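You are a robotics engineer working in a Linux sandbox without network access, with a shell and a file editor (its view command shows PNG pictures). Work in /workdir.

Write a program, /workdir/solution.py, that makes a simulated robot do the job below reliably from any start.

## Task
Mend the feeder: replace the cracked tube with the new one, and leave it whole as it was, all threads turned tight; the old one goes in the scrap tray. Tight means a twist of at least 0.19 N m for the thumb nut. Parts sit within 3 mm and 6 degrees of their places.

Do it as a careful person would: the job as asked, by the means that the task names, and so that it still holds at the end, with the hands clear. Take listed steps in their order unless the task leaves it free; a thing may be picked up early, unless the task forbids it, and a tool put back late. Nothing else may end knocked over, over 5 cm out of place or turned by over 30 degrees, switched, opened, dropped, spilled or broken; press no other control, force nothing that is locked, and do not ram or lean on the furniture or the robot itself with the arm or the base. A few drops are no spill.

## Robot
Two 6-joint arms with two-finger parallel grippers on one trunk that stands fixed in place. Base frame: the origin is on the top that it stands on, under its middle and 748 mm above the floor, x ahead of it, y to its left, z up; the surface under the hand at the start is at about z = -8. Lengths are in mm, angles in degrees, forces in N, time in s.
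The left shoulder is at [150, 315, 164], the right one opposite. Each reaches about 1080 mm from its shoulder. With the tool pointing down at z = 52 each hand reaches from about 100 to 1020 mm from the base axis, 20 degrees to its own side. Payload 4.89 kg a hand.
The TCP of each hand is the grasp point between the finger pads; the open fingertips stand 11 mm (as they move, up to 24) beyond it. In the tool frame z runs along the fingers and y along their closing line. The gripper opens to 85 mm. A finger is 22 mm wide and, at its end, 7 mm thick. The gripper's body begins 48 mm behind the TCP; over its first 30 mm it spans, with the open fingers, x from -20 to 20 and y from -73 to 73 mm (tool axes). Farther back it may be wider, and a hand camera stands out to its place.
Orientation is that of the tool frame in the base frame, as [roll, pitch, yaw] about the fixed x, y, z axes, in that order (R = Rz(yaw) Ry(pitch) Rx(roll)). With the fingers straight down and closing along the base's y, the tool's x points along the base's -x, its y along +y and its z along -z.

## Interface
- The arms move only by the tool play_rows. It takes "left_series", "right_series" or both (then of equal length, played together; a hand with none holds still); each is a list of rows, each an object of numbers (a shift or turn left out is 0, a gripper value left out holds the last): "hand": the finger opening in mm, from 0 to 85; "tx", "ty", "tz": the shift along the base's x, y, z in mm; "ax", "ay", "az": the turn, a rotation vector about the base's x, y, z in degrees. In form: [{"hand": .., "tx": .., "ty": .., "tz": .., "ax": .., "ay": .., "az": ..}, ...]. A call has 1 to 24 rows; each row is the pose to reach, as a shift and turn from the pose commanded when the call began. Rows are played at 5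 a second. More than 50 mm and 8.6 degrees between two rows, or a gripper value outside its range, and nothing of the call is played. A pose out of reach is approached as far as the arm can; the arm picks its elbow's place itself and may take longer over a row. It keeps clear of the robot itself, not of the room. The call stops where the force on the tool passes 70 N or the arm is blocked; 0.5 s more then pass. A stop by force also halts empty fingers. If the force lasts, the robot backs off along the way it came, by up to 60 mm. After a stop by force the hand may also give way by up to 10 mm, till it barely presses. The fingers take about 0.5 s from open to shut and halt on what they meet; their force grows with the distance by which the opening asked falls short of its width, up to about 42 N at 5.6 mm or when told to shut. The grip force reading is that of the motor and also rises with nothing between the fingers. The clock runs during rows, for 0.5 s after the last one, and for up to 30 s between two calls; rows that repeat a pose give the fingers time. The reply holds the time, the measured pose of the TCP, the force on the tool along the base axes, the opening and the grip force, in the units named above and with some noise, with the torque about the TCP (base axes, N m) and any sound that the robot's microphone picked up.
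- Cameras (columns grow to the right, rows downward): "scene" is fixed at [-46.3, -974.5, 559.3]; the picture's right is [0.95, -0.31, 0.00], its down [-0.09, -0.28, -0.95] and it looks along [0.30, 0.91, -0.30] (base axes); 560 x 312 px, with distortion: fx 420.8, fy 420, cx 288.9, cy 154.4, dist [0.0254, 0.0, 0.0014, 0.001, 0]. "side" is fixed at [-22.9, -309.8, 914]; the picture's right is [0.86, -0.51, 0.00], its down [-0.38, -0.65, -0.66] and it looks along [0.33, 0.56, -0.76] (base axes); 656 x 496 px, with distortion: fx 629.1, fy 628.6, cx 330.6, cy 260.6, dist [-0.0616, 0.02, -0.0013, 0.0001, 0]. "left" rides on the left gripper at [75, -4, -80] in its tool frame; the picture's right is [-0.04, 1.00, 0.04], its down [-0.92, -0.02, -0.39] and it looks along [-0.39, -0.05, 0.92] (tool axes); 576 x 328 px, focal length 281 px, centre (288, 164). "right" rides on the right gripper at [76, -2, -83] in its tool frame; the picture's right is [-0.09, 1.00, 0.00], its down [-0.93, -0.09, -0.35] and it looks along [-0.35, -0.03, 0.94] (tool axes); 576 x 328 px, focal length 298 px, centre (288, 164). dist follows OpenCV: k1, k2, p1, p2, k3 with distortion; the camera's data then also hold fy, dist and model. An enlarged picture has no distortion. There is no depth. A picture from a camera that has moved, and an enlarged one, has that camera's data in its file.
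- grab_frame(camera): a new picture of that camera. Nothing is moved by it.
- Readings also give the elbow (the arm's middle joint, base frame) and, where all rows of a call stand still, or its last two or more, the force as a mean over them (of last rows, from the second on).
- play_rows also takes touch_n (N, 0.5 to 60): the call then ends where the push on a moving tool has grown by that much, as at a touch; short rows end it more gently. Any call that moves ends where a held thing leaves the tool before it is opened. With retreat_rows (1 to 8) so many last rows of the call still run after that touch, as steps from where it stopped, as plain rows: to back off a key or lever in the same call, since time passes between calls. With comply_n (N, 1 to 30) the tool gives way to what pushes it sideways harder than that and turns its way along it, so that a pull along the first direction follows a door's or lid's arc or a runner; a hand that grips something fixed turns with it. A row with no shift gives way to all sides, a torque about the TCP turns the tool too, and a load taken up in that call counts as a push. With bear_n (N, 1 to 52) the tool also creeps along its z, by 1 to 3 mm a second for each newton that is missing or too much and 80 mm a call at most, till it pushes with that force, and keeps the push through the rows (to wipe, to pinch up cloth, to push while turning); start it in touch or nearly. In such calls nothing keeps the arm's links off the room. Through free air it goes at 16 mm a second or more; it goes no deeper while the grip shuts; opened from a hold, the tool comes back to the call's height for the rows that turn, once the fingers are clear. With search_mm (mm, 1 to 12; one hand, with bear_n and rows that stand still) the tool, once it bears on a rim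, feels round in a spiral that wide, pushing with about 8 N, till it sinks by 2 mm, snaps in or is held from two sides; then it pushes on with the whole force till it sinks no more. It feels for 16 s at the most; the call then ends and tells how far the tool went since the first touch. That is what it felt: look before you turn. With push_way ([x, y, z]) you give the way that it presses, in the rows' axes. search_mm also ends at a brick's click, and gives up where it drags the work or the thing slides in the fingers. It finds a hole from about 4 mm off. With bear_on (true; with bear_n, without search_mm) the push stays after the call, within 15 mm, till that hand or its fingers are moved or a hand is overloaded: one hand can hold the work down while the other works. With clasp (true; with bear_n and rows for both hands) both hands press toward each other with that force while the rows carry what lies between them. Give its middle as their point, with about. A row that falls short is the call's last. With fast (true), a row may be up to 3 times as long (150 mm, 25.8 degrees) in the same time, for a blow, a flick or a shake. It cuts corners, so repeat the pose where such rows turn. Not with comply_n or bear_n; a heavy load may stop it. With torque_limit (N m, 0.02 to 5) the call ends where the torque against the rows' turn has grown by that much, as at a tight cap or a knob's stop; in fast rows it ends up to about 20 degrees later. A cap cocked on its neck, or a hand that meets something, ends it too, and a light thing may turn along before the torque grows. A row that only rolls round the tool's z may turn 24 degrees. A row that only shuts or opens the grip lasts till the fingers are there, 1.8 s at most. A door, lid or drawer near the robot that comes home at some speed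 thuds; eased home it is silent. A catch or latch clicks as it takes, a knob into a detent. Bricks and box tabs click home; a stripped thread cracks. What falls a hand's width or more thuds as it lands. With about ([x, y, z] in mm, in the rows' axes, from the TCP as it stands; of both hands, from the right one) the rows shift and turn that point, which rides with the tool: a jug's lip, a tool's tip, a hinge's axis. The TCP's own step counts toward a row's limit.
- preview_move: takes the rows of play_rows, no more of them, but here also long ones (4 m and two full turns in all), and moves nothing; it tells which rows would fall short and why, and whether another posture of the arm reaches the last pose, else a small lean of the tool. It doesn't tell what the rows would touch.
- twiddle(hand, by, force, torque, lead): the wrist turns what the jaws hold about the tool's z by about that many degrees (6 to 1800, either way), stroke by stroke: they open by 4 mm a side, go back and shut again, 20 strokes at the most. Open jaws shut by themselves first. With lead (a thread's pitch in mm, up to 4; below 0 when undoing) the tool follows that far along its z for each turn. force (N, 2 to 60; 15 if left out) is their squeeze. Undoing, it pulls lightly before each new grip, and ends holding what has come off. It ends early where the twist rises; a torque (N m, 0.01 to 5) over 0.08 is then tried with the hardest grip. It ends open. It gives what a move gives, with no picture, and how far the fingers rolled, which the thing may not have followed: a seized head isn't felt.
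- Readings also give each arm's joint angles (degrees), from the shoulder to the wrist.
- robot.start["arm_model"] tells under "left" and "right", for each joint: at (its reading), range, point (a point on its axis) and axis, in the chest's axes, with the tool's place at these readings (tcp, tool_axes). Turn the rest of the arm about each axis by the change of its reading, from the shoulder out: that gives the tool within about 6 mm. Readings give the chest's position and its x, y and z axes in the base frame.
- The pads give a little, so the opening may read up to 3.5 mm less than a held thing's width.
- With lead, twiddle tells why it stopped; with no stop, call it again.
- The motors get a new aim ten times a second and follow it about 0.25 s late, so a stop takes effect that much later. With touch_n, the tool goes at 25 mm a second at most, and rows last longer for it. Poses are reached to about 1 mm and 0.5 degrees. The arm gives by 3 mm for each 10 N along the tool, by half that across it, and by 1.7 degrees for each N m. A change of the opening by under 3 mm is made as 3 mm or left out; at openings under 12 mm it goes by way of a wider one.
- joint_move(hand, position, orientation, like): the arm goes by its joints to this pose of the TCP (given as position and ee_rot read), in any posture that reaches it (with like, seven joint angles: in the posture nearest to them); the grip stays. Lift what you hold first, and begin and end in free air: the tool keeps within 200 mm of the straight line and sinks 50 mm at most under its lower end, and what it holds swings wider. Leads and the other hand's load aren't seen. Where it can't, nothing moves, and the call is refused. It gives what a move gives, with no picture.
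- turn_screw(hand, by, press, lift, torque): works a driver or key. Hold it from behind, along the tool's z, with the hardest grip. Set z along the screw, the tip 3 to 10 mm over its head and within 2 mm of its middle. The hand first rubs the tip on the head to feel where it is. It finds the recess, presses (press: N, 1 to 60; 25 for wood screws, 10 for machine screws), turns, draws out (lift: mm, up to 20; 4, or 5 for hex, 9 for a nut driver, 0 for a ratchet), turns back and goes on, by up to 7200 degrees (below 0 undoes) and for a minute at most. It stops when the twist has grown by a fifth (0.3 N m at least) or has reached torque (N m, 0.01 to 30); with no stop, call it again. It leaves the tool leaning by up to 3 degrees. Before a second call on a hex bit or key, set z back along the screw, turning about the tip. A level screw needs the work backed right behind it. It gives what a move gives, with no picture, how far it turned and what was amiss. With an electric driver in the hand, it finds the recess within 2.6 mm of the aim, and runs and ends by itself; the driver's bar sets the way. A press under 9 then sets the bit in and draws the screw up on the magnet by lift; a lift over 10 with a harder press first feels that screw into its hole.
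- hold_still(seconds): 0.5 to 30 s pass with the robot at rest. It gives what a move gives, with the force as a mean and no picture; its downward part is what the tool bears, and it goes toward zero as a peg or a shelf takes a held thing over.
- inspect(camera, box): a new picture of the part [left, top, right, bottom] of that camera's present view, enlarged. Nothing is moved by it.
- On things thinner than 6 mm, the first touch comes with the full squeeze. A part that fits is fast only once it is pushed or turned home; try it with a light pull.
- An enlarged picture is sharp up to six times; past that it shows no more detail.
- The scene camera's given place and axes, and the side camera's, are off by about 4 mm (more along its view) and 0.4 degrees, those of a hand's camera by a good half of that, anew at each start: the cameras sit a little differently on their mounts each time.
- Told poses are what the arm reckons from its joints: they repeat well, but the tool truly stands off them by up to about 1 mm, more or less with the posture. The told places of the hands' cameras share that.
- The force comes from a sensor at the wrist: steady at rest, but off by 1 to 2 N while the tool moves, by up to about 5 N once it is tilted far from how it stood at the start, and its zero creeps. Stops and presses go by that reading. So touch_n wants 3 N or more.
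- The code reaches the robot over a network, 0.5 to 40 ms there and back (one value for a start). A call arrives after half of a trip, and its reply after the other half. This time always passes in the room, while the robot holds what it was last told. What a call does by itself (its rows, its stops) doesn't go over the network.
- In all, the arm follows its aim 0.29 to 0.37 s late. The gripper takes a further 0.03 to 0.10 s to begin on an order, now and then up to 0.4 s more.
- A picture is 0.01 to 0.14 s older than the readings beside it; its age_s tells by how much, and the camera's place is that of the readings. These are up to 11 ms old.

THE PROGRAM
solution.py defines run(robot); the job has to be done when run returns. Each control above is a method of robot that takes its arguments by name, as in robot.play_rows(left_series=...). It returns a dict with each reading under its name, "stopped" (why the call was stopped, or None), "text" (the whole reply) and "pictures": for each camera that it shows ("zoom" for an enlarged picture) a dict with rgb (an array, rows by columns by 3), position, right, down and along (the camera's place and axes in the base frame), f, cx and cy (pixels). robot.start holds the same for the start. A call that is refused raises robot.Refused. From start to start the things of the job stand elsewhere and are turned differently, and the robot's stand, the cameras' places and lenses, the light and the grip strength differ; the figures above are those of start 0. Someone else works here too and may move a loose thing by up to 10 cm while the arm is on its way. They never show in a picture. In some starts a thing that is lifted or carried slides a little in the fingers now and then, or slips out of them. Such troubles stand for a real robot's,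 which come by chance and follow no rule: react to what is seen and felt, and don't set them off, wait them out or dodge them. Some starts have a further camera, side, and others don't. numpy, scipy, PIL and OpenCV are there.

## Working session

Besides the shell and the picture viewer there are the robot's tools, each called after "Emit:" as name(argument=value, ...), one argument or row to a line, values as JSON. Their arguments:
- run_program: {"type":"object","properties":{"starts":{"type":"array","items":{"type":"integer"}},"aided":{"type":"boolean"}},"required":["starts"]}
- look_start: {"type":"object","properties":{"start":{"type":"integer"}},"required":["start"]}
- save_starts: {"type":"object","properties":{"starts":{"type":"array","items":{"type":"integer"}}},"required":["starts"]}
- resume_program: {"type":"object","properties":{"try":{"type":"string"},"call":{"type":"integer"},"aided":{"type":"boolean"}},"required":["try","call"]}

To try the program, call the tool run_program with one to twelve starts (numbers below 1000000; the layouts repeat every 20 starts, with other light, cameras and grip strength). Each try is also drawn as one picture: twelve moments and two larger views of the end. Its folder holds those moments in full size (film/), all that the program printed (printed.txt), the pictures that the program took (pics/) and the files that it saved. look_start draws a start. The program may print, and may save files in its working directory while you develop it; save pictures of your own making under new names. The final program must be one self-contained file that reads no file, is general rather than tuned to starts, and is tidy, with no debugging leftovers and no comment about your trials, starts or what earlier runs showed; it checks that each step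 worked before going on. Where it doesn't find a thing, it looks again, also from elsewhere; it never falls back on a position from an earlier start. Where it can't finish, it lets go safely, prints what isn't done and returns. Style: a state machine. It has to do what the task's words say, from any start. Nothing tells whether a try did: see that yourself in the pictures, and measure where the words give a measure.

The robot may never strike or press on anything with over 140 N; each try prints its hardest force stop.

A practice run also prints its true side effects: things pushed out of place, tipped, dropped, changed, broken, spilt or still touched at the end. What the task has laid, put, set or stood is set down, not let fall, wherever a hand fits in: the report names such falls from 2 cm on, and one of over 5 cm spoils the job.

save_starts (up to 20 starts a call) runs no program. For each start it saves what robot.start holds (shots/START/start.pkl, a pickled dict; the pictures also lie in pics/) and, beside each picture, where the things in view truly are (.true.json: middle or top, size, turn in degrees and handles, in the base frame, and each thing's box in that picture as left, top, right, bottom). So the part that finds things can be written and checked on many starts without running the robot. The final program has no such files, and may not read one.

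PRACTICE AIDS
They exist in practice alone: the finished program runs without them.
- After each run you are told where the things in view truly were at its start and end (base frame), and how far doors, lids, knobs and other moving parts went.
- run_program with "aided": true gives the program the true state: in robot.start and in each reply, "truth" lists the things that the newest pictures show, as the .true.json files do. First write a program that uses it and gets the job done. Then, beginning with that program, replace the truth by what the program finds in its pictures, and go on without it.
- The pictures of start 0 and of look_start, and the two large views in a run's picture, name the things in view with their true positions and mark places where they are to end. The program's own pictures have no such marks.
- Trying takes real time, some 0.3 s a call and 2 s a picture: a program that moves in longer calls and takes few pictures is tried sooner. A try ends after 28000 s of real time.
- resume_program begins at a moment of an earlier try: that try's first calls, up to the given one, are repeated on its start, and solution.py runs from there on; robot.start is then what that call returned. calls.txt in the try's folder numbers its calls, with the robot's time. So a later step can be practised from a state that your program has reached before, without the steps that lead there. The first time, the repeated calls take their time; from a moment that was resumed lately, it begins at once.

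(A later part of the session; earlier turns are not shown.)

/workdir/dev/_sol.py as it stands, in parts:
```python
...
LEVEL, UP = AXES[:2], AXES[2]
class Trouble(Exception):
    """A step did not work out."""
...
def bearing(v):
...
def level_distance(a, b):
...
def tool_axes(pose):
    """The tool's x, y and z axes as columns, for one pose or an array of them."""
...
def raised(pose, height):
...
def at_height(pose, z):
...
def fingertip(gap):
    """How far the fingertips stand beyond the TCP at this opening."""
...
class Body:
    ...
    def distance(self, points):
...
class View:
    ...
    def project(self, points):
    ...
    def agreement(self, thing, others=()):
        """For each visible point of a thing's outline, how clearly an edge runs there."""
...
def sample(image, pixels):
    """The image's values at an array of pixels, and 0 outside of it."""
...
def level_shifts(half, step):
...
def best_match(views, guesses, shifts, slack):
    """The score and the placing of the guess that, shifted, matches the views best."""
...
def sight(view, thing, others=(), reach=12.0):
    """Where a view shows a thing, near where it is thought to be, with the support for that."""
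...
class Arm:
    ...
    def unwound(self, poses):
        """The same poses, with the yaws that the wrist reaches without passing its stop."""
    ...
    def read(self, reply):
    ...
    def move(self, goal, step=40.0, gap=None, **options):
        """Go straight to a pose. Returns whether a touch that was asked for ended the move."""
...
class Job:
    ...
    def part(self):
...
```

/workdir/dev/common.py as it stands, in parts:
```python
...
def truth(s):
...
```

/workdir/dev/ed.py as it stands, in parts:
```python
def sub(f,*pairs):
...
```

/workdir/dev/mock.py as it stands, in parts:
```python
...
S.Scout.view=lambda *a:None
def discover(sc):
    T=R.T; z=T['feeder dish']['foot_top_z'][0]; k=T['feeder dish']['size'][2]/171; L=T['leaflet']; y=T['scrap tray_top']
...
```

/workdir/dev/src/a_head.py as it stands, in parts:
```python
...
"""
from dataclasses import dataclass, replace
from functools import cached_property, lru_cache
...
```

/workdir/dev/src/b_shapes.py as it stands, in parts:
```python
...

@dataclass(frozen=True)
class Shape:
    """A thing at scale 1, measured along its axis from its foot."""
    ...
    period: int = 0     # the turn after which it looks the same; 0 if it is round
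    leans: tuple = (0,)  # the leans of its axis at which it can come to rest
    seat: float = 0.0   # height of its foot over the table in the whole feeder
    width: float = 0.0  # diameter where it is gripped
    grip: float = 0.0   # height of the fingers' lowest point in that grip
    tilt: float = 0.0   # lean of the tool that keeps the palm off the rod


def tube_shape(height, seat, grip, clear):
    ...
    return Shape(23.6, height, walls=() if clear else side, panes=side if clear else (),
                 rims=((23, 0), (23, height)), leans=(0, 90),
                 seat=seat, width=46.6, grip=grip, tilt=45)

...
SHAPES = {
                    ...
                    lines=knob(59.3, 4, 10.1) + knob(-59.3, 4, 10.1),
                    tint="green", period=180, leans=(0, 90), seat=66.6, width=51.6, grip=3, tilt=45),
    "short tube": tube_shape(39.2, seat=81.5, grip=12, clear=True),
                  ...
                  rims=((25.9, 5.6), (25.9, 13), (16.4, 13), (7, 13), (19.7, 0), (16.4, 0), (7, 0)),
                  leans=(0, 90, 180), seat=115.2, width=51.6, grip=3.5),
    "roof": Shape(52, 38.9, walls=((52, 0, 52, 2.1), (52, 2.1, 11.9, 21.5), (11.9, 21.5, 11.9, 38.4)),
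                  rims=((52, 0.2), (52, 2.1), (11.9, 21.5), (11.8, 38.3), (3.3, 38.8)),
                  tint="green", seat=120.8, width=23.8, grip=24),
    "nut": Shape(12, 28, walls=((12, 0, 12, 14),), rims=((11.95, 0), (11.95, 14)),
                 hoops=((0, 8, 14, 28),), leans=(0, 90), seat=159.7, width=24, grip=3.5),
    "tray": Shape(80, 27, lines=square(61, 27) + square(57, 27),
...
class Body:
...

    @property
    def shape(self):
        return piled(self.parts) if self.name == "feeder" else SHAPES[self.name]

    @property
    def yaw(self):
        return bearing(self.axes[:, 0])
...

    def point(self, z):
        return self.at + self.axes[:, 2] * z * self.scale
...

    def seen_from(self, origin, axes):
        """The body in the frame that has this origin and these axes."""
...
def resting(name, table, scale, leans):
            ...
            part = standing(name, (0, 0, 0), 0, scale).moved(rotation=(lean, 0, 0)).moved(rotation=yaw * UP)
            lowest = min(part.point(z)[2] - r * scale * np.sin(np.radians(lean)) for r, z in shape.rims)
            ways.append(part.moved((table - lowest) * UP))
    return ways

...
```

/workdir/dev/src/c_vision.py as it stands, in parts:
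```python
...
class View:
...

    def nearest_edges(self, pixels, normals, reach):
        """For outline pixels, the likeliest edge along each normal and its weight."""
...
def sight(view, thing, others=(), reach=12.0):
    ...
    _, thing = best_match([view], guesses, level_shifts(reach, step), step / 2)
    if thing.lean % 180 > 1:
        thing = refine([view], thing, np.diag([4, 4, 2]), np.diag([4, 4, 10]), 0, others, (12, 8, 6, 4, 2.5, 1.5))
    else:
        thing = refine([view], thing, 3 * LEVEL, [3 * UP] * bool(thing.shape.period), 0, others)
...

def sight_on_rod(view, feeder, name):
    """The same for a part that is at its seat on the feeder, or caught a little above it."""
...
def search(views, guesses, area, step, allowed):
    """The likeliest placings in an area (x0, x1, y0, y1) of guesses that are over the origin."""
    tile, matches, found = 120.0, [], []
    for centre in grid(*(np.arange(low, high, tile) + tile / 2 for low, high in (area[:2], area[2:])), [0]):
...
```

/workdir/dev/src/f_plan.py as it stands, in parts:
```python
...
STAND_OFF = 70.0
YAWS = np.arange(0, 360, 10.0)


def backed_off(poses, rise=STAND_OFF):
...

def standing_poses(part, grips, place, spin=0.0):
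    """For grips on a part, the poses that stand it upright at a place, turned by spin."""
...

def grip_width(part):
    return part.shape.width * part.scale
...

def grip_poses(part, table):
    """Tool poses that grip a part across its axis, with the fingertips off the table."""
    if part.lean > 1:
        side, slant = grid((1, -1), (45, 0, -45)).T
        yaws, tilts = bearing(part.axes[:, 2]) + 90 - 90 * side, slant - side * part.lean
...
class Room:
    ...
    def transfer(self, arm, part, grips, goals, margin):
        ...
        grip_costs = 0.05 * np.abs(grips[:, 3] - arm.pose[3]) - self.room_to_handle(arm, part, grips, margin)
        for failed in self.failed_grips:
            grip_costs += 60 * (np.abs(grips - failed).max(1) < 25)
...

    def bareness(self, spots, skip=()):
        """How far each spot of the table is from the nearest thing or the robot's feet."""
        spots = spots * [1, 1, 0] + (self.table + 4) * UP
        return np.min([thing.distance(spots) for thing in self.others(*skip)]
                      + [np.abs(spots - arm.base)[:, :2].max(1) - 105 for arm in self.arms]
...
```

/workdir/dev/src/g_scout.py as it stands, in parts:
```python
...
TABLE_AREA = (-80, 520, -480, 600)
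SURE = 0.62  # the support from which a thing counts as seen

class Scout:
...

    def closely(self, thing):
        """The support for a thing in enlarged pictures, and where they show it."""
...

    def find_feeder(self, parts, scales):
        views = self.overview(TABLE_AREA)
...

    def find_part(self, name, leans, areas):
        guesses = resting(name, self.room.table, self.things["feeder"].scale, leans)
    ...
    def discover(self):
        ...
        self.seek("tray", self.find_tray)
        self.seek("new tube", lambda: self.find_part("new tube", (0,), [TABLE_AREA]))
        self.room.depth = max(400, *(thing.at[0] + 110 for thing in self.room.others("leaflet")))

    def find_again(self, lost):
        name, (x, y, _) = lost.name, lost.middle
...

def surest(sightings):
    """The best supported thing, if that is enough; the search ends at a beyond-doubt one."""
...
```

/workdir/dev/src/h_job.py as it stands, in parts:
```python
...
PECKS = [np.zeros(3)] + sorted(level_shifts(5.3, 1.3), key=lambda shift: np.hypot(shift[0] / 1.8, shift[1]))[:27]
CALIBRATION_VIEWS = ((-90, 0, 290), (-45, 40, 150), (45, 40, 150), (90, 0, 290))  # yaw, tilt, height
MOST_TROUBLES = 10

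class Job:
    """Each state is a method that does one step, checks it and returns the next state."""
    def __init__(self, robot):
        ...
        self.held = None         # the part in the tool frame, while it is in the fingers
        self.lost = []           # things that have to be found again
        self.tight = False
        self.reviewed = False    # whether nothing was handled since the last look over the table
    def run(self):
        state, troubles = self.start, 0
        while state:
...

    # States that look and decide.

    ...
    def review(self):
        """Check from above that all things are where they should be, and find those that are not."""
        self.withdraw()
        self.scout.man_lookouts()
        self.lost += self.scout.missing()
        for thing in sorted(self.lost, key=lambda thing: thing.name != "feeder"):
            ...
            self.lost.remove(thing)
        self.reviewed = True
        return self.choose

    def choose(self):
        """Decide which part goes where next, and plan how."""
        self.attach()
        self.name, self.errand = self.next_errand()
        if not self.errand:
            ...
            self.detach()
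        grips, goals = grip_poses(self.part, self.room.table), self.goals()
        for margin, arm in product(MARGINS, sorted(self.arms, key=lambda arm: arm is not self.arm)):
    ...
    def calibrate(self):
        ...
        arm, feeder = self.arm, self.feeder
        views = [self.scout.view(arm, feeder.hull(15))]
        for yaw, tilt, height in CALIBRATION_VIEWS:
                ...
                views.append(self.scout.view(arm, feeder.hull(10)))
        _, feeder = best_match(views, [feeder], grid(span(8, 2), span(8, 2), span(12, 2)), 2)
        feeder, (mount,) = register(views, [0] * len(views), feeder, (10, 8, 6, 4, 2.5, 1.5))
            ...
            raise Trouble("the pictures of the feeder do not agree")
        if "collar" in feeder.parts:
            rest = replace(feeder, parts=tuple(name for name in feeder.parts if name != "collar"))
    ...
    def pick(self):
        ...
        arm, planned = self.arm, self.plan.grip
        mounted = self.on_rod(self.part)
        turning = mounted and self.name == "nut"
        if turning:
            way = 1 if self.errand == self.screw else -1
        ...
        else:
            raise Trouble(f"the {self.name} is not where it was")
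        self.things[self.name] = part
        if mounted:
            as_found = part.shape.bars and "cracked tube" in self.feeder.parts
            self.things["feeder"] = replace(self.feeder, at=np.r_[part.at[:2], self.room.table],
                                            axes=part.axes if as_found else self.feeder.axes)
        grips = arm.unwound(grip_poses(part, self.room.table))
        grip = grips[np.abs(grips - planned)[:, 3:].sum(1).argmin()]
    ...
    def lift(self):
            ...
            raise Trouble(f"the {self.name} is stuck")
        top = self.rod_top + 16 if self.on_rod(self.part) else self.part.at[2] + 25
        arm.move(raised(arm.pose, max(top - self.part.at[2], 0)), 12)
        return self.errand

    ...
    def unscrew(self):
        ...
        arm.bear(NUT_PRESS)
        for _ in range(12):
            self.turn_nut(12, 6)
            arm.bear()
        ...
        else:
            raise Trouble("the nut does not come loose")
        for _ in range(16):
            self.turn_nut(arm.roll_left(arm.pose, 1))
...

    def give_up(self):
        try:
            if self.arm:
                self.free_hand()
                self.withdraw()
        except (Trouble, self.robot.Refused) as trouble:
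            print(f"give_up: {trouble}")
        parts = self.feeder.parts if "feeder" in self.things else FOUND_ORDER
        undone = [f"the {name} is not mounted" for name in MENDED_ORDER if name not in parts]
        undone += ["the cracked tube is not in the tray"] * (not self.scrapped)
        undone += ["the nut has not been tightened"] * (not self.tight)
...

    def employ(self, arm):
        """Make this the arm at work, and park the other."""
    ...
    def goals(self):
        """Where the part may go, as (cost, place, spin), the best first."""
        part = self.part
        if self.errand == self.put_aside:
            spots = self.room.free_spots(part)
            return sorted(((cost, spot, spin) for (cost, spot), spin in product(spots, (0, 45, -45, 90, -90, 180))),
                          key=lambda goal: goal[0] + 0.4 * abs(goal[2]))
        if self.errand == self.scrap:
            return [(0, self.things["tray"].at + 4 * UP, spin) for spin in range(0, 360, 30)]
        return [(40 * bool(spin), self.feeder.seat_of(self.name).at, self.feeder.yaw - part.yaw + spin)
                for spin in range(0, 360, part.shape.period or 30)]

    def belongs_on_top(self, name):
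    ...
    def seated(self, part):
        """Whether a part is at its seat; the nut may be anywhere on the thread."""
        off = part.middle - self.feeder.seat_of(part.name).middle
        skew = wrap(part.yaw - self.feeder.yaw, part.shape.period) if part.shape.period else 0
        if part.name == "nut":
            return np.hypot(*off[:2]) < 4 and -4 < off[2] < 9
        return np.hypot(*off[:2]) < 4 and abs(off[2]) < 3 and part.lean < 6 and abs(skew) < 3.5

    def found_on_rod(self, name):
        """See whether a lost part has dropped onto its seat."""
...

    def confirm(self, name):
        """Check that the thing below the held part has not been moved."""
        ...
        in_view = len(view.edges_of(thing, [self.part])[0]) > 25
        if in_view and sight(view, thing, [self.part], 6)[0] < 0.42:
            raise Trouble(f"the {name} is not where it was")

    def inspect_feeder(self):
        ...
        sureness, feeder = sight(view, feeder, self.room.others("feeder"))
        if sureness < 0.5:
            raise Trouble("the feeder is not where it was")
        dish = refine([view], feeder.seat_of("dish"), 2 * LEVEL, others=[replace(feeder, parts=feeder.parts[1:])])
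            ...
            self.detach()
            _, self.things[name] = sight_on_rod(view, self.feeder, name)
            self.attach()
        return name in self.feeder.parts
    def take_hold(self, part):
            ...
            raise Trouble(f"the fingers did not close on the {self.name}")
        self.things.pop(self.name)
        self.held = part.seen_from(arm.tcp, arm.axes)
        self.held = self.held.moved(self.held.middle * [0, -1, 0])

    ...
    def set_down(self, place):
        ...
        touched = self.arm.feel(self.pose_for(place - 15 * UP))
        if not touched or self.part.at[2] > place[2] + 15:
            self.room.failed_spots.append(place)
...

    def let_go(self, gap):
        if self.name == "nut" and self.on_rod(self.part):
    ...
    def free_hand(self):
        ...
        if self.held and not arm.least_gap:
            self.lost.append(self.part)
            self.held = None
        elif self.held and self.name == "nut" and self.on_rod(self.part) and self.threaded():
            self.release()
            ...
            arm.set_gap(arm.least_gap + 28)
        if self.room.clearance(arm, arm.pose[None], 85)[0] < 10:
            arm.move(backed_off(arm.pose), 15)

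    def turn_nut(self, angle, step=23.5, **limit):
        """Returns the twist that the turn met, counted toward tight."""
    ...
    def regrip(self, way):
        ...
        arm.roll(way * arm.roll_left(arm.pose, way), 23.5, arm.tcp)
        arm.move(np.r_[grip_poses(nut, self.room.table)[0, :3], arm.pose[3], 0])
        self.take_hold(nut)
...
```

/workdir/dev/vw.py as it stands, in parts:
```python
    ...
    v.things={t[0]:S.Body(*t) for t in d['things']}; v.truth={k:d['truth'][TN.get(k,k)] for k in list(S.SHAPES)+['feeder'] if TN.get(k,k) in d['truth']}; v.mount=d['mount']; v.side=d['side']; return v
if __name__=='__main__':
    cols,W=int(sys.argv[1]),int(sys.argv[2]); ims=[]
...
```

```bash
cd /workdir/dev && cp -r src src_013 && python3 - <<'E'
from ed import sub
sub('src/b_shapes.py',
'''    leans: tuple = (0,)  # the leans of its axis at which it can come to rest
''','''    leans: tuple = (0,)  # the leans of its axis at which it can come to rest
    reversible: bool = False  # whether it is the same upside down
    eye: float = 0.0    # height of the middle of an eye on its top
''',
'''    grip: float = 0.0   # height of the fingers' lowest point in that grip
''','''    waist: float = 0.0  # height of the middle of that place
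    grip: float = 0.0   # height of the fingers' lowest point when it is gripped standing
''',
'''leans=(0, 90),
                 seat=seat, width=46.6, grip=grip''','''leans=(0, 90), reversible=True,
                 seat=seat, width=46.6, waist=height / 2, grip=grip''',
'''period=180, leans=(0, 90), seat=66.6, width=51.6, grip=3''','''period=180, leans=(0, 90), reversible=True,
                    seat=66.6, width=51.6, waist=10.2, grip=3''',
'seat=115.2, width=51.6, grip','seat=115.2, width=51.6, waist=9.3, grip',
'tint="green", seat=120.8, width=23.8, grip','tint="green", leans=(0, 137, 180), seat=120.8, width=23.8, waist=33, grip',
'leans=(0, 90), seat=159.7, width=24, grip','leans=(0, 90), eye=21, seat=159.7, width=24, waist=7, grip',
'''    def point(self, z):''','''    @property
    def bottom(self):
        """The height of its lowest point."""
        return min(self.point(z)[2] - r * self.scale * np.sin(np.radians(self.lean)) for r, z in self.shape.rims)

    def point(self, z):''',
'''    def seen_from(self''','''    def squared(self):
        """The same body, counted the right way up if it is reversible, and plumb if it nearly is."""
        body = self.moved(rotation=180 * self.axes[:, 0]) if self.shape.reversible and self.lean > 90 else self
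        if 7 < body.lean < 173:
            return body
        return body.moved(rotation=np.degrees(np.cross(body.axes[:, 2], UP * np.sign(body.axes[2, 2]))))

    def seen_from(self''',
('''            lowest = min(part.point''','''    return ways'''),'''            ways.append(part.moved((table - part.bottom) * UP))
''')
E
cat > ex.py <<'E'
from vw import *
import re,time
def clutter(view,t):
    return np.linalg.norm(S.sample(view.edge_ways,view.project(t.point(t.shape.eye)+6*t.scale*S.BALL*np.linspace(.4,1,len(S.BALL))[:,None])),axis=1).mean()
def ex(views,name,at,ground,scale,others):
    sh=S.SHAPES[name]
    leans=[l for l in np.arange(0,181,22.5) if l<=90 or not sh.reversible]
    ways=[w.moved(at*[1,1,0]) for w in S.resting(name,ground,scale,leans)]
    M=[[S.best_match([v],[w],S.level_shifts(16,2),1) for v in views] for w in ways]
    M.sort(key=lambda m:-sum(s for s,_ in m)); out=[]
    for m in M[:8]:
        fits=[S.sight(v,t,others,3)[1] for v,(_,t) in zip(views,m)]
        ag=np.concatenate([v.agreement(t,others) for v,t in zip(views,fits)])
        out.append((ag.sum()/max(len(ag),60),sum(s for s,_ in m),np.mean([clutter(v,t) for v,t in zip(views,fits)]) if sh.eye else 0,fits,m[0][1].lean))
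    return out
for run in sorted(glob.glob('/workdir/runs/'+sys.argv[1])):
    for l in open(run+'/log.txt'):
        m=re.match(r'LANDED (\w+) .* r(\d+) z(\S+) t(\S+) v(\d+)',l)
        if not m or not 0<float(m[3])<40: continue
        name=[k for k in S.SHAPES if k.startswith(m[1])][0]; r=run.split('/')[-1]
        vs=[view(r,int(m[5])-1),view(r,int(m[5]))]; T=np.array((vs[0].truth.get(name) or vs[1].truth[name])['centre']); f=vs[0].things['feeder']
        t0=time.time(); o=ex(vs,name,T+[5,-4,0],f.at[2]+5*(int(m[2])<60),f.scale,[t for k,t in vs[0].things.items() if k!=name])
        print(r[9:],name,'t',m[4],f'{time.time()-t0:.0f}s',' '.join(f"[{s:.2f} {sc:.0f} {c:.1f} l{l0:.0f}>{fs[0].lean:.0f},{fs[1].lean:.0f} e{np.linalg.norm(fs[0].middle-T):.0f},{np.linalg.norm(fs[1].middle-T):.0f}]" for s,sc,c,fs,l0 in sorted(o,key=lambda x:-x[0])[:8:2]))
E
python3 ex.py '014*'
```

```text
0 short tube t 0 0s [0.85 1 0.0 l0>0,0 e6,1] [0.59 1 0.0 l23>23,20 e17,10] [0.57 1 0.0 l23>25,22 e16,11] [0.54 1 0.0 l23>18,24 e10,8]
1 nut t 0 0s [0.90 1 0.7 l0>0,0 e6,1] [0.90 1 0.6 l180>180,180 e16,15] [0.76 1 0.6 l158>155,175 e11,11] [0.75 1 0.5 l158>154,160 e11,11]
1 ring t 180 1s [0.89 1 0.0 l0>0,0 e7,1] [0.88 1 0.0 l23>1,7 e7,7] [0.87 1 0.0 l23>17,7 e8,7] [0.86 1 0.0 l23>16,7 e8,8]
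13 ring t 121 1s [0.87 1 0.0 l135>121,121 e7,1] [0.75 1 0.0 l135>121,132 e7,3] [0.74 1 0.0 l45>57,45 e13,6] [0.67 1 0.0 l23>26,28 e17,12]
2 short tube t 0 0s [0.85 1 0.0 l0>0,0 e3,2] [0.84 1 0.0 l23>5,20 e8,10] [0.74 1 0.0 l23>24,8 e12,8] [0.60 1 0.0 l23>21,10 e12,9]
2 collar t 0 2s [0.88 1 0.0 l23>1,1 e8,7] [0.87 1 0.0 l0>0,0 e3,2] [0.87 1 0.0 l0>0,0 e3,2] [0.71 1 0.0 l45>40,37 e11,13]
3 nut t 88 1s [0.71 1 0.5 l23>20,16 e8,12] [0.70 1 0.7 l158>161,164 e9,11] [0.67 1 0.6 l158>161,159 e12,15] [0.66 1 0.6 l23>23,25 e9,7]
3 ring t 0 1s [0.94 1 0.0 l23>1,2 e4,5] [0.94 1 0.0 l23>1,2 e4,5] [0.89 1 0.0 l23>20,3 e5,7] [0.88 1 0.0 l23>20,2 e5,6]
3 nut t 88 1s [0.73 1 0.8 l158>161,161 e8,10] [0.73 1 0.8 l158>161,162 e8,11] [0.72 1 0.5 l23>19,16 e8,12] [0.71 1 0.7 l158>161,164 e8,11]
3 nut t 88 0s [0.73 1 0.5 l23>19,19 e8,12] [0.72 1 0.5 l23>19,19 e8,12] [0.71 1 0.7 l158>161,164 e8,11] [0.70 1 0.5 l23>19,18 e8,12]
5 nut t 0 0s [0.89 1 0.7 l0>0,0 e1,6] [0.87 1 0.6 l158>163,170 e12,12] [0.86 1 0.6 l23>19,7 e4,6] [0.82 1 0.7 l158>162,163 e12,15]
5 roof t 0 1s [0.71 2 0.0 l180>180,180 e9,15] [0.66 2 0.0 l158>166,162 e13,23] [0.64 2 0.0 l158>162,165 e13,6] [0.62 2 0.0 l158>163,163 e19,10]
5 ring t 0 1s [0.93 1 0.0 l23>19,0 e7,9] [0.92 1 0.0 l0>0,0 e0,6] [0.92 1 0.0 l23>21,1 e8,9] [0.89 1 0.0 l23>19,1 e8,8]
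7 nut t 86 0s [0.64 1 0.5 l23>21,30 e10,3] [0.62 1 0.3 l158>157,158 e20,16] [0.59 0 0.3 l158>157,160 e18,16] [0.56 1 0.4 l158>156,151 e23,16]
```

```bash
cd /workdir/dev && cat > ex2.py <<'E'
from vw import *
ims=[]
for r,n,name,lean,dz in (('014_start3',24,'nut',90,0),('014_start7',30,'nut',90,5),('014_start1',48,'ring',180,0),('014_start5',39,'roof',0,0)):
    for v in (view(r,n-1),view(r,n)):
        if name not in v.truth: continue
        T=np.array(v.truth[name]['centre']); f=v.things['feeder']
        ways=[w.moved(T*[1,1,0]) for w in S.resting(name,f.at[2]+dz,f.scale,[lean])]
        res=[]
        for w in ways:
            sc,t=S.best_match([v],[w],S.level_shifts(8,1),.5); s,t=S.sight(v,t,[f],2); res.append((s,sc,t))
        s,sc,t=max(res,key=lambda x:x[0]); print(r,name,round(s,2),round(sc,2),t.middle-T,round(t.lean))
        ims.append(overlay(v,[t],4,[f],60,label=f'{name} {s:.2f}'))
sheet(ims,4,380)
E
python3 ex2.py
```

```text
014_start3 nut 0.83 0.38 [-0.03  0.98 -0.81] 89
014_start3 nut 0.81 0.35 [ 1.33 -0.53 -0.37] 88
014_start7 nut 0.69 0.12 [ 5.    5.89 -5.91] 91
014_start7 nut 0.81 0.21 [ 5.2   9.91 -5.57] 95
014_start1 ring 0.82 0.58 [ 1.47  6.34 -0.34] 180
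014_start1 ring 0.96 0.8 [ 0.6  -0.85 -0.34] 180
014_start5 roof 0.91 1.03 [ 0.82 -0.44 -0.51] 0
014_start5 roof 0.89 0.95 [ 3.24 -7.46 -0.51] 0
```

View /workdir/dev/t.png

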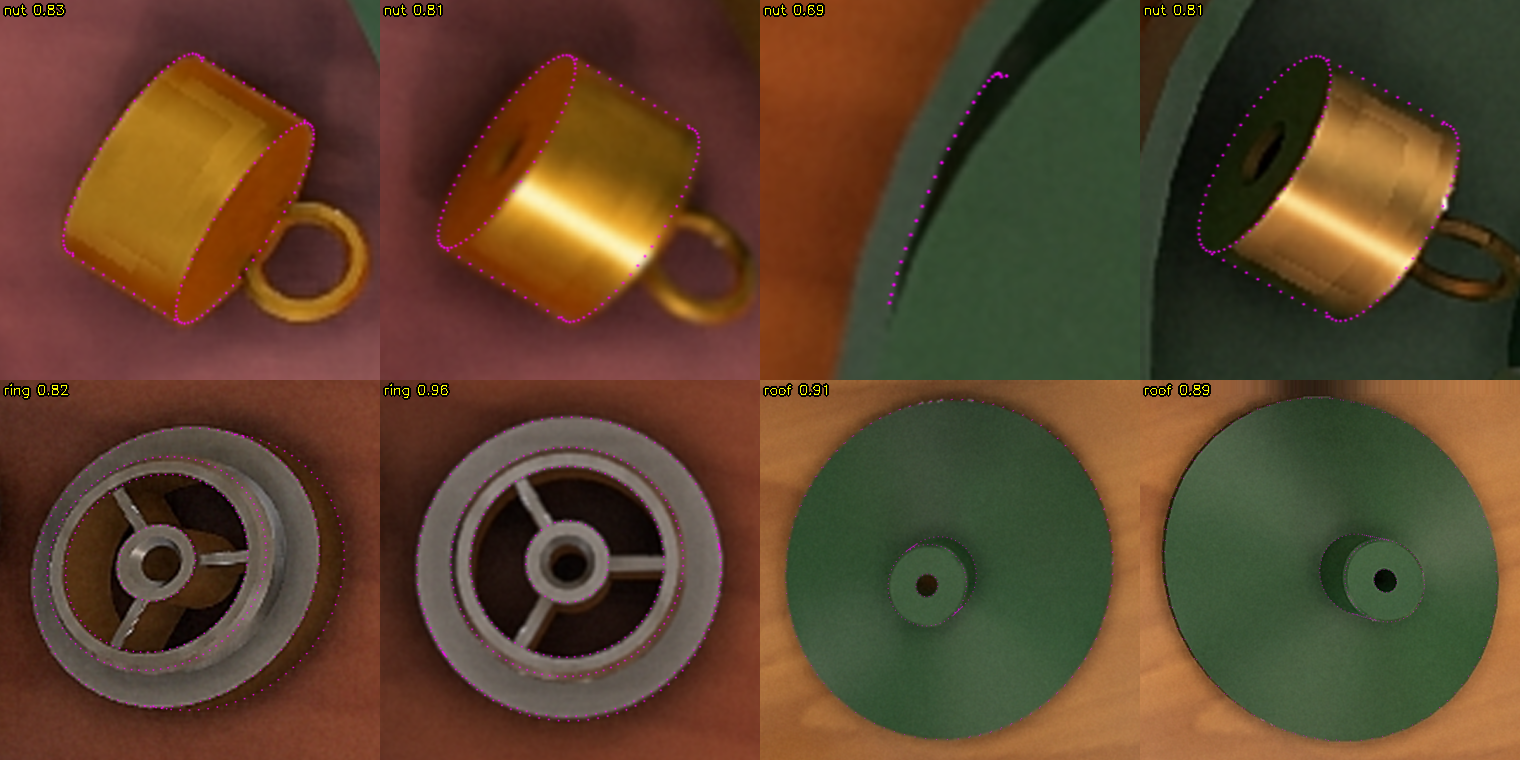

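```bash
cd /workdir/dev && python3 - <<'E'
from ed import sub
sub('src/c_vision.py',
'''def sight_on_rod(''','''def likeliest(views, guesses, shifts, others):
    """Of the ways in which a fallen part may lie, the one that explains the most edges, with its support."""
    matches = sorted((best_match(views, [guess], shifts, 1.5) for guess in guesses), key=lambda match: -match[0])
    results, tried = [], Counter()
    for _, part in matches:
        tried[round(part.lean)] += 1
        if tried[round(part.lean)] <= 4:
            part = refine(views, part, 3 * AXES, 8 * AXES, 0, others, (10, 7, 5, 4, 2.5)).squared()
            agreement = np.concatenate([view.agreement(refine([view], part, LEVEL, others=others), others)
                                        for view in views])
            evidence = (agreement - 0.5).sum()
            if part.shape.eye:
                evidence += sum(40 * view.clutter(part.point(part.shape.eye), 6) for view in views)
            results.append((evidence, agreement.sum() / max(len(agreement), 60), part))
    return max(results, key=lambda result: result[0])[1:]


def sight_on_rod(''',
'''    def nearest_edges(self''','''    def clutter(self, point, radius):
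        """How full of edges the picture is round a point."""
        return np.linalg.norm(sample(self.edge_ways, self.project(point + radius * BALL)), axis=1).mean()

    def nearest_edges(self''')
sub('src/a_head.py','from dataclasses','from collections import Counter\nfrom dataclasses')
E
cat > ex.py <<'E'
from vw import *
import re,time
def aligned(r,n):
    o=[]
    for k in (n-1,n):
        w=view(r,k-2); f=w.things['feeder']; s,seen=S.sight(w,f,[],20); v=view(r,k)
        v.remount(v.mount+np.r_[0,0,0,np.degrees(np.cross(S.unit(seen.middle-w.eye),S.unit(f.middle-w.eye)))@w.tool]); o.append(v)
    return o
for run in sorted(glob.glob('/workdir/runs/'+sys.argv[1])) if __name__=='__main__' else []:
    for l in open(run+'/log.txt'):
        m=re.match(r'LANDED (\w+) .* r(\d+) z(\S+) t(\S+) v(\d+)',l)
        if not m or not 0<float(m[3])<40: continue
        name=[k for k in S.SHAPES if k.startswith(m[1])][0]; r=run.split('/')[-1]
        vs=aligned(r,int(m[5])); T=np.array((vs[0].truth.get(name) or vs[1].truth[name])['centre']); f=vs[0].things['feeder']; o=''
        oth=[t for k,t in vs[0].things.items() if k!=name]
        for leans in (S.SHAPES[name].leans,range(0,91 if S.SHAPES[name].reversible else 181,30)):
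            t0=time.time(); ways=[w.moved((T+[5,-4,0])*[1,1,0]) for w in S.resting(name,f.at[2],f.scale,leans)]
            s,t=S.likeliest(vs,ways,S.grid(S.span(16,2),S.span(16,2),(0,5)),oth); o+=f" | {s:.2f} l{t.lean:.0f} e{(t.middle-T).round(0)} {time.time()-t0:.0f}s"
        print(r[9:],name,'t',m[4],o)
E
python3 ex.py '014*'
```

```text
0 short tube t 0  | 0.85 l0 e[-3.  5.  1.] 0s | 0.85 l0 e[-3.  5.  1.] 1s
1 nut t 0  | 0.90 l0 e[ 1. -2.  1.] 0s | 0.90 l0 e[ 1. -2.  1.] 1s
1 ring t 180  | 0.79 l180 e[ 1.  1. -3.] 0s | 0.79 l180 e[ 1.  1. -3.] 1s
13 ring t 121  | 0.55 l0 e[ -1.  -0. -15.] 0s | 0.86 l121 e[-0.  3. -6.] 1s
2 short tube t 0  | 0.86 l0 e[1. 1. 3.] 0s | 0.86 l0 e[1. 1. 3.] 1s
2 collar t 0  | 0.87 l0 e[ 0.  1. -2.] 1s | 0.87 l0 e[ 0.  1. -2.] 2s
3 nut t 88  | 0.83 l89 e[0. 1. 0.] 0s | 0.83 l89 e[0. 1. 0.] 1s
3 ring t 0  | 0.94 l0 e[-1.  0. -4.] 0s | 0.94 l0 e[-1.  0. -4.] 1s
3 nut t 88  | 0.78 l88 e[-1.  1. -4.] 0s | 0.78 l88 e[-1.  1. -4.] 1s
3 nut t 88  | 0.76 l89 e[-0. -1. -3.] 0s | 0.76 l89 e[-0. -1. -3.] 1s
5 nut t 0  | 0.89 l0 e[-1.  1.  2.] 0s | 0.89 l0 e[-1.  1.  2.] 1s
5 roof t 0  | 0.89 l0 e[ 1. -2.  0.] 1s | 0.89 l0 e[ 1. -2.  0.] 2s
5 ring t 0  | 0.80 l0 e[-1. -0.  1.] 0s | 0.80 l0 e[-1. -0.  1.] 2s
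7 nut t 86  | 0.59 l9 e[ 6.  4. -4.] 0s | 0.61 l36 e[2. 4. 1.] 1s
```

```bash
cd /workdir/dev && python3 - <<'E'
from ed import sub
sub('src/c_vision.py','tile, matches, found = 120.0, [], []','tile, matches, found = 14.0 * step, [], []')
sub('src/f_plan.py',
('''    def bareness(self''','''        return np.min([thing.distance(spots)'''),
'''    def ground(self, spot):
        """The height of what a thing at a spot lies on: the dish, the tray or the table."""
        below = spot * [1, 1, 0] + (self.table + 2) * UP
        return self.table + 4.5 * any(self.things[name].distance(below) <= 0 for name in ("feeder", "tray"))

    def bareness(self, spots, skip=(), height=4.0):
        """How far each spot is from the nearest thing or the robot's feet, at a height over the table."""
        spots = spots * [1, 1, 0] + (self.table + height) * UP
''')
E
cat > ex3.py <<'E'
from vw import *
import re,time,types
for run in sorted(glob.glob('/workdir/runs/'+sys.argv[1])):
    for l in open(run+'/log.txt'):
        m=re.match(r'LANDED (\w+) .*>d(\d+) r(\d+) z(\S+) t(\S+) v(\d+)',l)
        if not m or not 0<float(m[4])<40: continue
        name=[k for k in S.SHAPES if k.startswith(m[1])][0]; r=run.split('/')[-1]; n=int(m[6]); o=''
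        for ks in ((n+1,n+2),(n-3,n-2)):
            vs=[]
            for k,k0 in zip(ks,(n-3,n-2)):
                w=view(r,k0); f=w.things['feeder']; s,seen=S.sight(w,f,[],20); v=view(r,k)
                v.remount(v.mount+np.r_[0,0,0,np.degrees(np.cross(S.unit(seen.middle-w.eye),S.unit(f.middle-w.eye)))@w.tool]); vs.append(v)
            T=np.array((view(r,n).truth.get(name) or view(r,n-1).truth[name])['centre'])
            room=S.Room([types.SimpleNamespace(base=np.array([60,y,164])) for y in (-420,420)]); room.things.update(vs[0].things); room.table=f.at[2]
            area=(T[0]-130,T[0]+110,T[1]-100,T[1]+140) if ks[0]>n else S.TABLE_AREA
            if ks[0]>n and int(m[2])>100: continue
            t0=time.time(); c=S.search(vs,S.resting(name,f.at[2],f.scale,S.SHAPES[name].leans),area,4,lambda s:room.bareness(s,[name],12)>4)
            o+=f" | rank {[i for i,t in enumerate(c) if S.level_distance(t.middle,T)<15][:1]} {time.time()-t0:.0f}s"
        print(r[9:],name,'t',m[5],o)
E
python3 ex3.py '014*'
```

```text
0 short tube t 0  | rank [0] 1s | rank [0] 4s
1 nut t 0  | rank [0] 1s | rank [16] 3s
1 ring t 180  | rank [0] 7s
13 ring t 121  | rank [27] 7s
2 short tube t 0  | rank [0] 1s | rank [0] 4s
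2 collar t 0  | rank [0] 4s | rank [0] 22s
3 nut t 88  | rank [0] 1s | rank [1] 3s
3 ring t 0  | rank [0] 1s | rank [0] 7s
3 nut t 88  | rank [0] 4s
3 nut t 88  | rank [0] 1s | rank [1] 3s
5 nut t 0  | rank [0] 1s | rank [1] 3s
5 roof t 0  | rank [0] 2s | rank [0] 10s
5 ring t 0  | rank [0] 1s | rank [0] 7s
7 nut t 86  | rank [] 1s | rank [20] 3s
```

```bash
cd /workdir/dev && python3 - <<'E'
from ed import sub
import re
s=open('src/b_shapes.py').read()
s=re.sub(r' waist=[^,]*,','',s).replace('    waist: float = 0.0  # height of the middle of that place\n','').replace("when it is gripped standing","in that grip").replace('(0, 137, 180)','(0, 137)')
open('src/b_shapes.py','w').write(s)
sub('src/c_vision.py','''    if thing.lean % 180 > 1:
        thing = refine([view], thing, np.diag([4, 4, 2]), np.diag([4, 4, 10]), 0, others, (12, 8, 6, 4, 2.5, 1.5))
''','''    if 1 < thing.lean < 179:
        thing = refine([view], thing, np.diag([3, 3, 0.2]), np.diag([2, 2, 8]), 0, others, (12, 8, 6, 4, 2.5, 1.5))
''')
sub('src/f_plan.py',
'YAWS = np.arange(0, 360, 10.0)\n','YAWS = np.arange(0, 360, 10.0)\nTILT_LIMITS = (-60.0, 48.0)  # beyond these the hand or its camera would meet the table\n',
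('def standing_poses(','def grip_width'),
'''def upright_tilts(part, grips):
    """For grips on a part, the tilts at which it would be upright."""
    axis = part.axes[:, 2] @ tool_axes(grips)
    return np.degrees(np.arctan2(-axis[:, 0], -axis[:, 2]))


def standing_poses(part, grips, place, spin=0.0):
    """For grips on a part, the poses that stand it at a place, turned by spin and as upright as can be."""
    feet = np.einsum("ni,nij->nj", part.at - grips[:, :3], tool_axes(grips))
    tilts = upright_tilts(part, grips)
    poses = poses_holding(feet, place, grips[:, 3] + spin, np.clip(tilts, *TILT_LIMITS))
    poses[:, 2] += grip_width(part) / 2 * np.abs(np.sin(np.radians(tilts - poses[:, 4])))
    return poses


''',
('''    if part.lean > 1:
        side''','''@dataclass
class Transfer'''),
'''    tip, shape = fingertip(grip_width(part)), part.shape
    if part.lean > 1:
        sides = YAWS[::3] if part.lean > 179 else bearing(part.axes[:, 2]) + np.array([0, 180])
        yaws, tilts = grid(sides, span(45, 15)).T
        poses = poses_holding((0, 0, tip - 11), part.point(max(shape.grip, 15)), yaws, tilts)
    else:
        yaws = part.yaw + grid((0, 180), span(50, 10)).sum(1) if shape.bars else YAWS
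        poses = poses_holding((11 * np.sign(shape.tilt), 0, tip), part.point(shape.grip), yaws, shape.tilt)
    tilts = np.radians(poses[:, 4])
    poses[:, 2] = np.maximum(poses[:, 2], part.bottom + 2 + tip * np.cos(tilts) + 11 * np.abs(np.sin(tilts)))
    return poses


''',
'''def grip_poses(part, table):
    """Tool poses that grip a part across its axis, with the fingertips off the table."""''','''def grip_poses(part):
    """Tool poses that grip a part across its axis, with the fingertips off what it rests on."""''',
'''        for failed in self.failed_grips:''','''        tilts = upright_tilts(part, grips)
        grip_costs += np.abs(tilts - np.clip(tilts, *TILT_LIMITS))
        for failed in self.failed_grips:''')
sub('src/g_scout.py',
'SURE = 0.62','TABLE_TILES = grid((70, 370), (-300, 60, 420))\nSURE = 0.62',
('''    def closely(self''','''    def find_feeder'''),
'''    def align_cameras(self):
        """Turn each camera that is not calibrated so that it sees the feeder where that is known to be."""
        feeder = self.things["feeder"]
        for arm in (arm for arm in self.arms if not arm.calibrated):
            view = self.view(arm, feeder.hull(30))
            sureness, seen = sight(view, feeder, reach=16)
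            if sureness > 0.5:
                spin = np.degrees(np.cross(unit(seen.middle - view.eye), unit(feeder.middle - view.eye)))
                arm.mount = arm.mount + np.r_[0, 0, 0, spin @ arm.axes]

    def closely(self, thing):
        """The support for a thing in enlarged pictures, and where they show it."""
        others = self.room.others(thing.name)
        arms = sorted(self.arms, key=lambda arm: not arm.calibrated)
        sightings = []
        for arm in arms:
            sightings.append(sight(self.view(arm, thing.hull(20)), thing, others))
            if sightings[-1][0] > 0.75:
                break
        return max(sightings, key=lambda sighting: sighting[0])

    def examine(self, guess):
        """The same for a part that may lie in any way; this takes both cameras."""
        views = [self.view(arm, guess.hull(25)) for arm in self.arms]
        leans = range(0, 91 if guess.shape.reversible else 181, 30)
        ways = [way.moved(guess.middle * [1, 1, 0]) for way in resting(guess.name, self.room.table, guess.scale, leans)]
        sureness, part = likeliest(views, ways, grid(span(16, 2), span(16, 2), (0, 5)), self.room.others(guess.name))
        rise = part.bottom - self.room.ground(part.middle)
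        return (sureness - 0.05) * (abs(rise) < 10), part.moved(-rise * UP)

    def candidates(self, views, guesses, area, step, height=0.0):
        """The best matches in an area, among the spots that are free at a height over the table."""
        skip = [guesses[0].name]
        return search(views, guesses, area, step, lambda spots: self.room.bareness(spots, skip, height) > 6)[:4]

''',
('''    def find_part(self''','''    def discover'''),
'''    def find_standing(self, name):
        guesses = resting(name, self.room.table, self.things["feeder"].scale, [0])
        return surest(map(self.closely, self.candidates(self.overview(TABLE_AREA), guesses, TABLE_AREA, 4)))

    def find_fallen(self, name, near):
        """Find a part however it lies, looking round a place first and then farther and farther off."""
        guesses = resting(name, self.room.table, self.things["feeder"].scale, SHAPES[name].leans)
        tiles = sorted(TABLE_TILES, key=lambda tile: level_distance(tile, near))
        for (x, y), half in [(near[:2], 110)] + [(tile, 180) for tile in tiles]:
            area = (x - half, x + half, y - half, y + half)
            found = surest(map(self.examine, self.candidates(self.overview(area), guesses, area, 4, 14)))
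            if found:
                return found

''',
'''lambda: self.find_part("new tube", (0,), [TABLE_AREA]))''','''lambda: self.find_standing("new tube")
                  or self.find_fallen("new tube", self.things["feeder"].at))''',
('''    def find_again(self''','''def surest'''),
'''    def find_again(self, name):
        lost = self.things[name]
        if name == "feeder":
            self.seek(name, lambda: self.find_feeder(lost.parts, [lost.scale]))
            self.things[name] = lost.moved((self.things[name].at - lost.at) * [1, 1, 0])
        elif name == "tray":
            self.seek(name, self.find_tray)
        else:
            self.seek(name, lambda: self.find_fallen(name, lost.middle))

    def in_place(self, name):
        """Whether a thing is where it was, or so near to it that it is found at once."""
        sureness, seen = self.closely(self.things[name])
        if sureness > SURE and level_distance(seen.at, self.things[name].at) > 8:
            self.things[name] = seen
        return sureness > SURE


''')
sub('src/f_plan.py','skip=(), height=4.0','skip, height=4.0')
sub('src/h_job.py',
('CALIBRATION_VIEWS = ','class Job'),
'''STATIONS = ((-90, 0, 290), (-45, 40, 150), (45, 40, 150), (90, 0, 290))  # yaw, tilt and height by the feeder
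MOST_TROUBLES, MOST_REPEATS = 16, 4


''',
'''        self.lost = []           # things that have to be found again
''','''        self.lost = set()        # the things that have to be found again
        self.handled = set()     # the parts that have been gripped so far
''',
('''        state, troubles = self.start, 0''','''    # States that look'''),
'''        state, troubles = self.start, []
        while state:
            try:
                state = state()
            except (Trouble, self.robot.Refused) as trouble:
                print(f"{state.__name__}: {trouble}")
                troubles.append((self.name, str(trouble)))
                hopeless = len(troubles) >= MOST_TROUBLES or troubles.count(troubles[-1]) >= MOST_REPEATS
                state = self.give_up if hopeless else self.recover

''',
('''        self.withdraw()
        self.scout.man_lookouts()
        self.lost +=''','''        self.reviewed = True
        return self.choose'''),
'''        rod = self.feeder.at
        self.look_from_above()
        if "feeder" in self.lost or not self.scout.in_place("feeder"):
            self.scout.find_again("feeder")
            self.lost.discard("feeder")
        self.scout.align_cameras()
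        for thing in self.room.others("feeder", "leaflet"):
            if thing.name not in self.lost and not self.scout.in_place(thing.name):
                self.lost.add(thing.name)
        for name in sorted(self.lost):
            if level_distance(self.things[name].middle, rod) > 45 or not self.found_on_rod(name):
                self.look_from_above()
                self.scout.find_again(name)
            self.lost.remove(name)
''',
'''        self.attach()
        self.name, self.errand''','''        if self.lost:
            return self.review
        self.attach()
        self.name, self.errand''',
'grips, goals = grip_poses(self.part, self.room.table)','grips, goals = grip_poses(self.part)',
('''        views = [self.scout.view(arm, feeder.hull(15))]''','''        _, feeder = best_match('''),
'''        views = [self.scout.view(arm, feeder.hull(15)), *self.circle_feeder(STATIONS)]
''',
'''        if "collar" in feeder.parts:''','''        if "collar" not in self.handled:''',
'''        mounted = self.on_rod(self.part)
        turning = mounted and self.name == "nut"
''','''        seated = self.seated(self.part)
        turning = self.name == "nut" and self.on_rod(self.part)
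''',
'''        else:
            raise Trouble(f"the {self.name} is not where it was")
        self.things[self.name] = part
        if mounted:
            as_found = part.shape.bars and "cracked tube" in self.feeder.parts
''','''        else:
            self.lost.add(self.name)
            raise Trouble(f"the {self.name} is not where it was")
        self.things[self.name] = part
        if seated:
            as_found = self.name == "collar" and "collar" not in self.handled
''',
'grip_poses(part, self.room.table)','grip_poses(part)',
'grip_poses(nut, self.room.table)','grip_poses(nut)',
('''        top = self.rod_top + 16''','''        return self.errand'''),
'''        top = self.rod_top + 16 if self.on_rod(self.part) else self.room.table + 33
        arm.move(raised(arm.pose, max(top - self.part.bottom, 0)), 12)
''',
'''        for _ in range(12):
            self.turn_nut(12, 6)''','''        for _ in range(6):
            self.turn_nut(12, 6)''',
'''        else:
            raise Trouble("the nut does not come loose")''','''        else:
            self.turn_nut(-90, 6)
            raise Trouble("the nut does not come loose")''',
('''    def give_up(self):''','''        undone = ['''),
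'''    def give_up(self):
        """Leave the hands empty and clear, and tell what is not done."""
        for step in (self.free_hand, self.lower_in_place, self.withdraw) if self.arm else ():
            try:
                step()
            except (Trouble, self.robot.Refused) as trouble:
                print(f"{step.__name__}: {trouble}")
        parts = self.feeder.parts if "feeder" in self.things else FOUND_ORDER
''',
'* (not self.scrapped)','* (not self.scrapped or "cracked tube" in self.lost)',
'''    def employ(self''','''    def look_from_above(self):
        self.withdraw()
        self.scout.man_lookouts()

    def employ(self''',
('''        """Whether a part is at its seat; the nut''','''        off = part'''),'',
'''        if part.name == "nut":
            return np.hypot(*off[:2]) < 4 and -4 < off[2] < 9
''','',
('''    def found_on_rod(self''','''    def confirm'''),
'''    def circle_feeder(self, stations):
        """Pictures of the feeder, each from as near to its station as there is room."""
        arm, feeder = self.arm, self.feeder
        for yaw, tilt, height in stations:
            yaws = bearing(feeder.at - arm.base) + yaw + np.array(sorted(span(90, 10), key=abs))
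            poses = arm.unwound(backed_off(poses_holding(np.zeros(3), feeder.point(60), yaws, tilt),
                                           (height - 60) * feeder.scale))
            for pose in poses[self.room.clearance(arm, poses, 85) > 15][:1]:
                self.scout.travel(arm, pose, 85)
                yield self.scout.view(arm, replace(feeder, parts=FOUND_ORDER).hull(10))

    def found_on_rod(self, name):
        """See from two sides whether a lost part is on the rod."""
        if not self.belongs_on_top(name):
            return False
        self.employ(self.arm)
        views = [self.scout.view(self.arm, self.feeder.hull(15)), *self.circle_feeder(STATIONS[1:3])][-2:]
        seat = self.feeder.seat_of(name).at
        ways = [way.moved(seat * [1, 1, 0]) for way in resting(name, seat[2], self.feeder.scale, (0, 15))]
        sureness, part = likeliest(views, ways, grid(span(14, 2), span(14, 2), range(0, 10, 2)), [self.feeder])
        if sureness < SURE or part.bottom < seat[2] - 5:
            return False
        self.things[name] = part
        return True

''',
'''        if in_view and sight(view, thing, [self.part], 6)[0] < 0.42:
''','''        if in_view and sight(view, thing, [self.part], 6)[0] < 0.42:
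            self.lost.add(name)
''',
'''        if sureness < 0.5:
            raise Trouble("the feeder is not''','''        if sureness < 0.45:
            self.lost.add("feeder")
            raise Trouble("the feeder is not''',
'''            _, self.things[name] = sight_on_rod(view, self.feeder, name)
''','''            self.things[name] = sight_on_rod(view, self.feeder, name)[1].squared()
''',
'''        self.things.pop(self.name)
''','''        self.things.pop(self.name)
        self.handled.add(self.name)
''',
('''        if not touched or self.part.at[2] > place''','''    def let_go'''),
'''        part = self.part
        if not touched or part.bottom > place[2] + 15:
            self.room.failed_spots.append(place)
            raise Trouble(f"the {self.name} did not come down on a bare place")
        self.release()
        self.things[self.name] = standing(self.name, np.r_[part.at[:2], place[2]], part.yaw, part.scale)
        if part.lean > 10:
            self.lost.add(self.name)

''',
'''            self.lost.append(self.part)
            self.held = None
''','''            self.lost.add(self.name)
            self.things[self.name], self.held = self.part.moved((self.room.table - self.part.bottom) * UP), None
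''',
('''        if self.room.clearance(arm, arm.pose[None], 85)[0] < 10:''','''    def turn_nut'''),
'''        if arm.tcp[2] < self.rod_top + 40:
            arm.move(backed_off(arm.pose), 15)

    def lower_in_place(self):
        if self.held and self.arm.feel(at_height(self.arm.pose, self.room.table)):
            self.release()

''')
E
grep -n "missing\|find_part\|find_again\|\.lost" src/*.py mock.py | cut -c1-120 | grep -v h_job; grep -n "grip_poses" mock.py src/*.py | cut -c1-100; cat mock.py | cut -c1-200 | head -50
```

```text
src/g_scout.py:131:    def find_again(self, name):
mock.py:61:        P=arm.unwound(S.grip_poses(S.replace(part,name='short tube') if part.name=='colla
src/f_plan.py:48:def grip_poses(part):
src/h_job.py:83:        grips, goals = grip_poses(self.part), self.goals()
src/h_job.py:143:        grips = arm.unwound(grip_poses(part))
src/h_job.py:512:        arm.move(np.r_[grip_poses(nut)[0, :3], arm.pose[3], 0])
from common import *
import time,sys
S=load_src(); np.set_printoptions(precision=0,suppress=True,linewidth=200)
class Rb:
    class Refused(Exception): pass
def play_shifts(a,shifts,gap=None,**o):
    sh=np.array(shifts,float); assert len(sh)<=24
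    a.aim,a.aim_axes=a.aim+sh[-1,:3],S.turn(sh[-1,3:])@a.aim_axes
    g=a.gap if gap is None else gap
    if sys._getframe(3).f_code.co_name=='grip': g+=7
    a.read({a.side+'_'+k:v for k,v in dict(position=a.aim,ee_rot=S.Rotation.from_matrix(a.aim_axes).as_euler('xyz',degrees=True),finger_gap=g,contact_force=[0,0,0],moment=[0,0,0]).items()})
    a.robot.t+=0.5+0.2*len(sh)
S.Arm.play_shifts=play_shifts
def feel(a,goal,step=5,force=6):
    c=sys._getframe(1).f_code.co_name
    up=8 if c=='set_down' else 5 if step==3 else 0
    a.move(S.raised(goal,up),step); return up>0
S.Arm.feel=feel
S.Scout.view=lambda *a:None
def discover(sc):
    T=R.T; z=T['feeder dish']['foot_top_z'][0]; k=T['feeder dish']['size'][2]/171; L=T['leaflet']; y=T['scrap tray_top']
    j=lambda:np.r_[rng.uniform(-1,1,2)*JIT,0]
    sc.things.update(feeder=S.standing('feeder',[*T['feeder dish']['centre'][:2],z],0,k,S.FOUND_ORDER),
      leaflet=S.standing('leaflet',np.r_[L['centre'][:2],z]-S.heading(np.array(L['yaw']+90))*L['size'][1]/2,L['yaw']+90,L['size'][0]/414),
      tray=S.standing('tray',[*y['top'][:2],z],y['yaw'],y['size'][0]/108))
    sc.things['new tube']=S.standing('new tube',[*T['new tube']['centre'][:2],z],0,k); sc.room.table=z
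    if JIT:
        n=rng.choice(['feeder','tray','new tube'])
        for _ in range(100):
            t=sc.things[n].moved(j())
            if sc.room.bareness(t.at[None],[n])[0]>t.shape.radius*t.scale+15: sc.things[n]=t; break
S.Scout.discover=discover
S.Scout.closely=lambda s,t,*a:(1,t)
S.sight=lambda v,t,*a:(1,S.replace(t,axes=S.turn([0,0,R.yaw])) if t.name=='collar' and t.at[2]>30 else t)
S.best_match=lambda v,g,*a:(1,g[0]); S.register=lambda v,c,f,r:(R.note.append(f'cal{len(v)}') or f,[np.zeros(6)]); S.support=lambda v,t,*a:1-(t.name=='collar')*abs(S.wrap(t.yaw-R.yaw,180))
S.Job.gauge=lambda j:None; S.Job.inspect_feeder=lambda j:True
def spin(j):
    P=np.tile(j.arm.pose,(36,1)); P[:,3]=S.YAWS; P=j.arm.unwound(P); c=j.room.clearance(j.arm,P,40,skip=['nut'])
    c=c[np.abs(j.arm.posture(P)[2])<164].min()
    if c<10: R.note.append(f'SPIN{c:.0f}')
def unscrew(j): spin(j); j.turn_nut(j.arm.roll_left(j.arm.pose,1),23.5); return j.lift
def screw(j): spin(j); j.tight=True; return j.leave_mounted
S.Job.unscrew=unscrew; S.Job.screw=screw
tr=S.Room.transfer
def transfer(room,arm,part,*a):
    p=tr(room,arm,part,*a)
    if p: R.plans.append((arm.side,p))
    if V: print('  ',arm.side,part.name,p and (p.grip,p.place,round(p.yaw)))
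    R.note.append(arm.side[0]+('' if p else '-'+part.name[:3])); return p
S.Room.transfer=transfer
```

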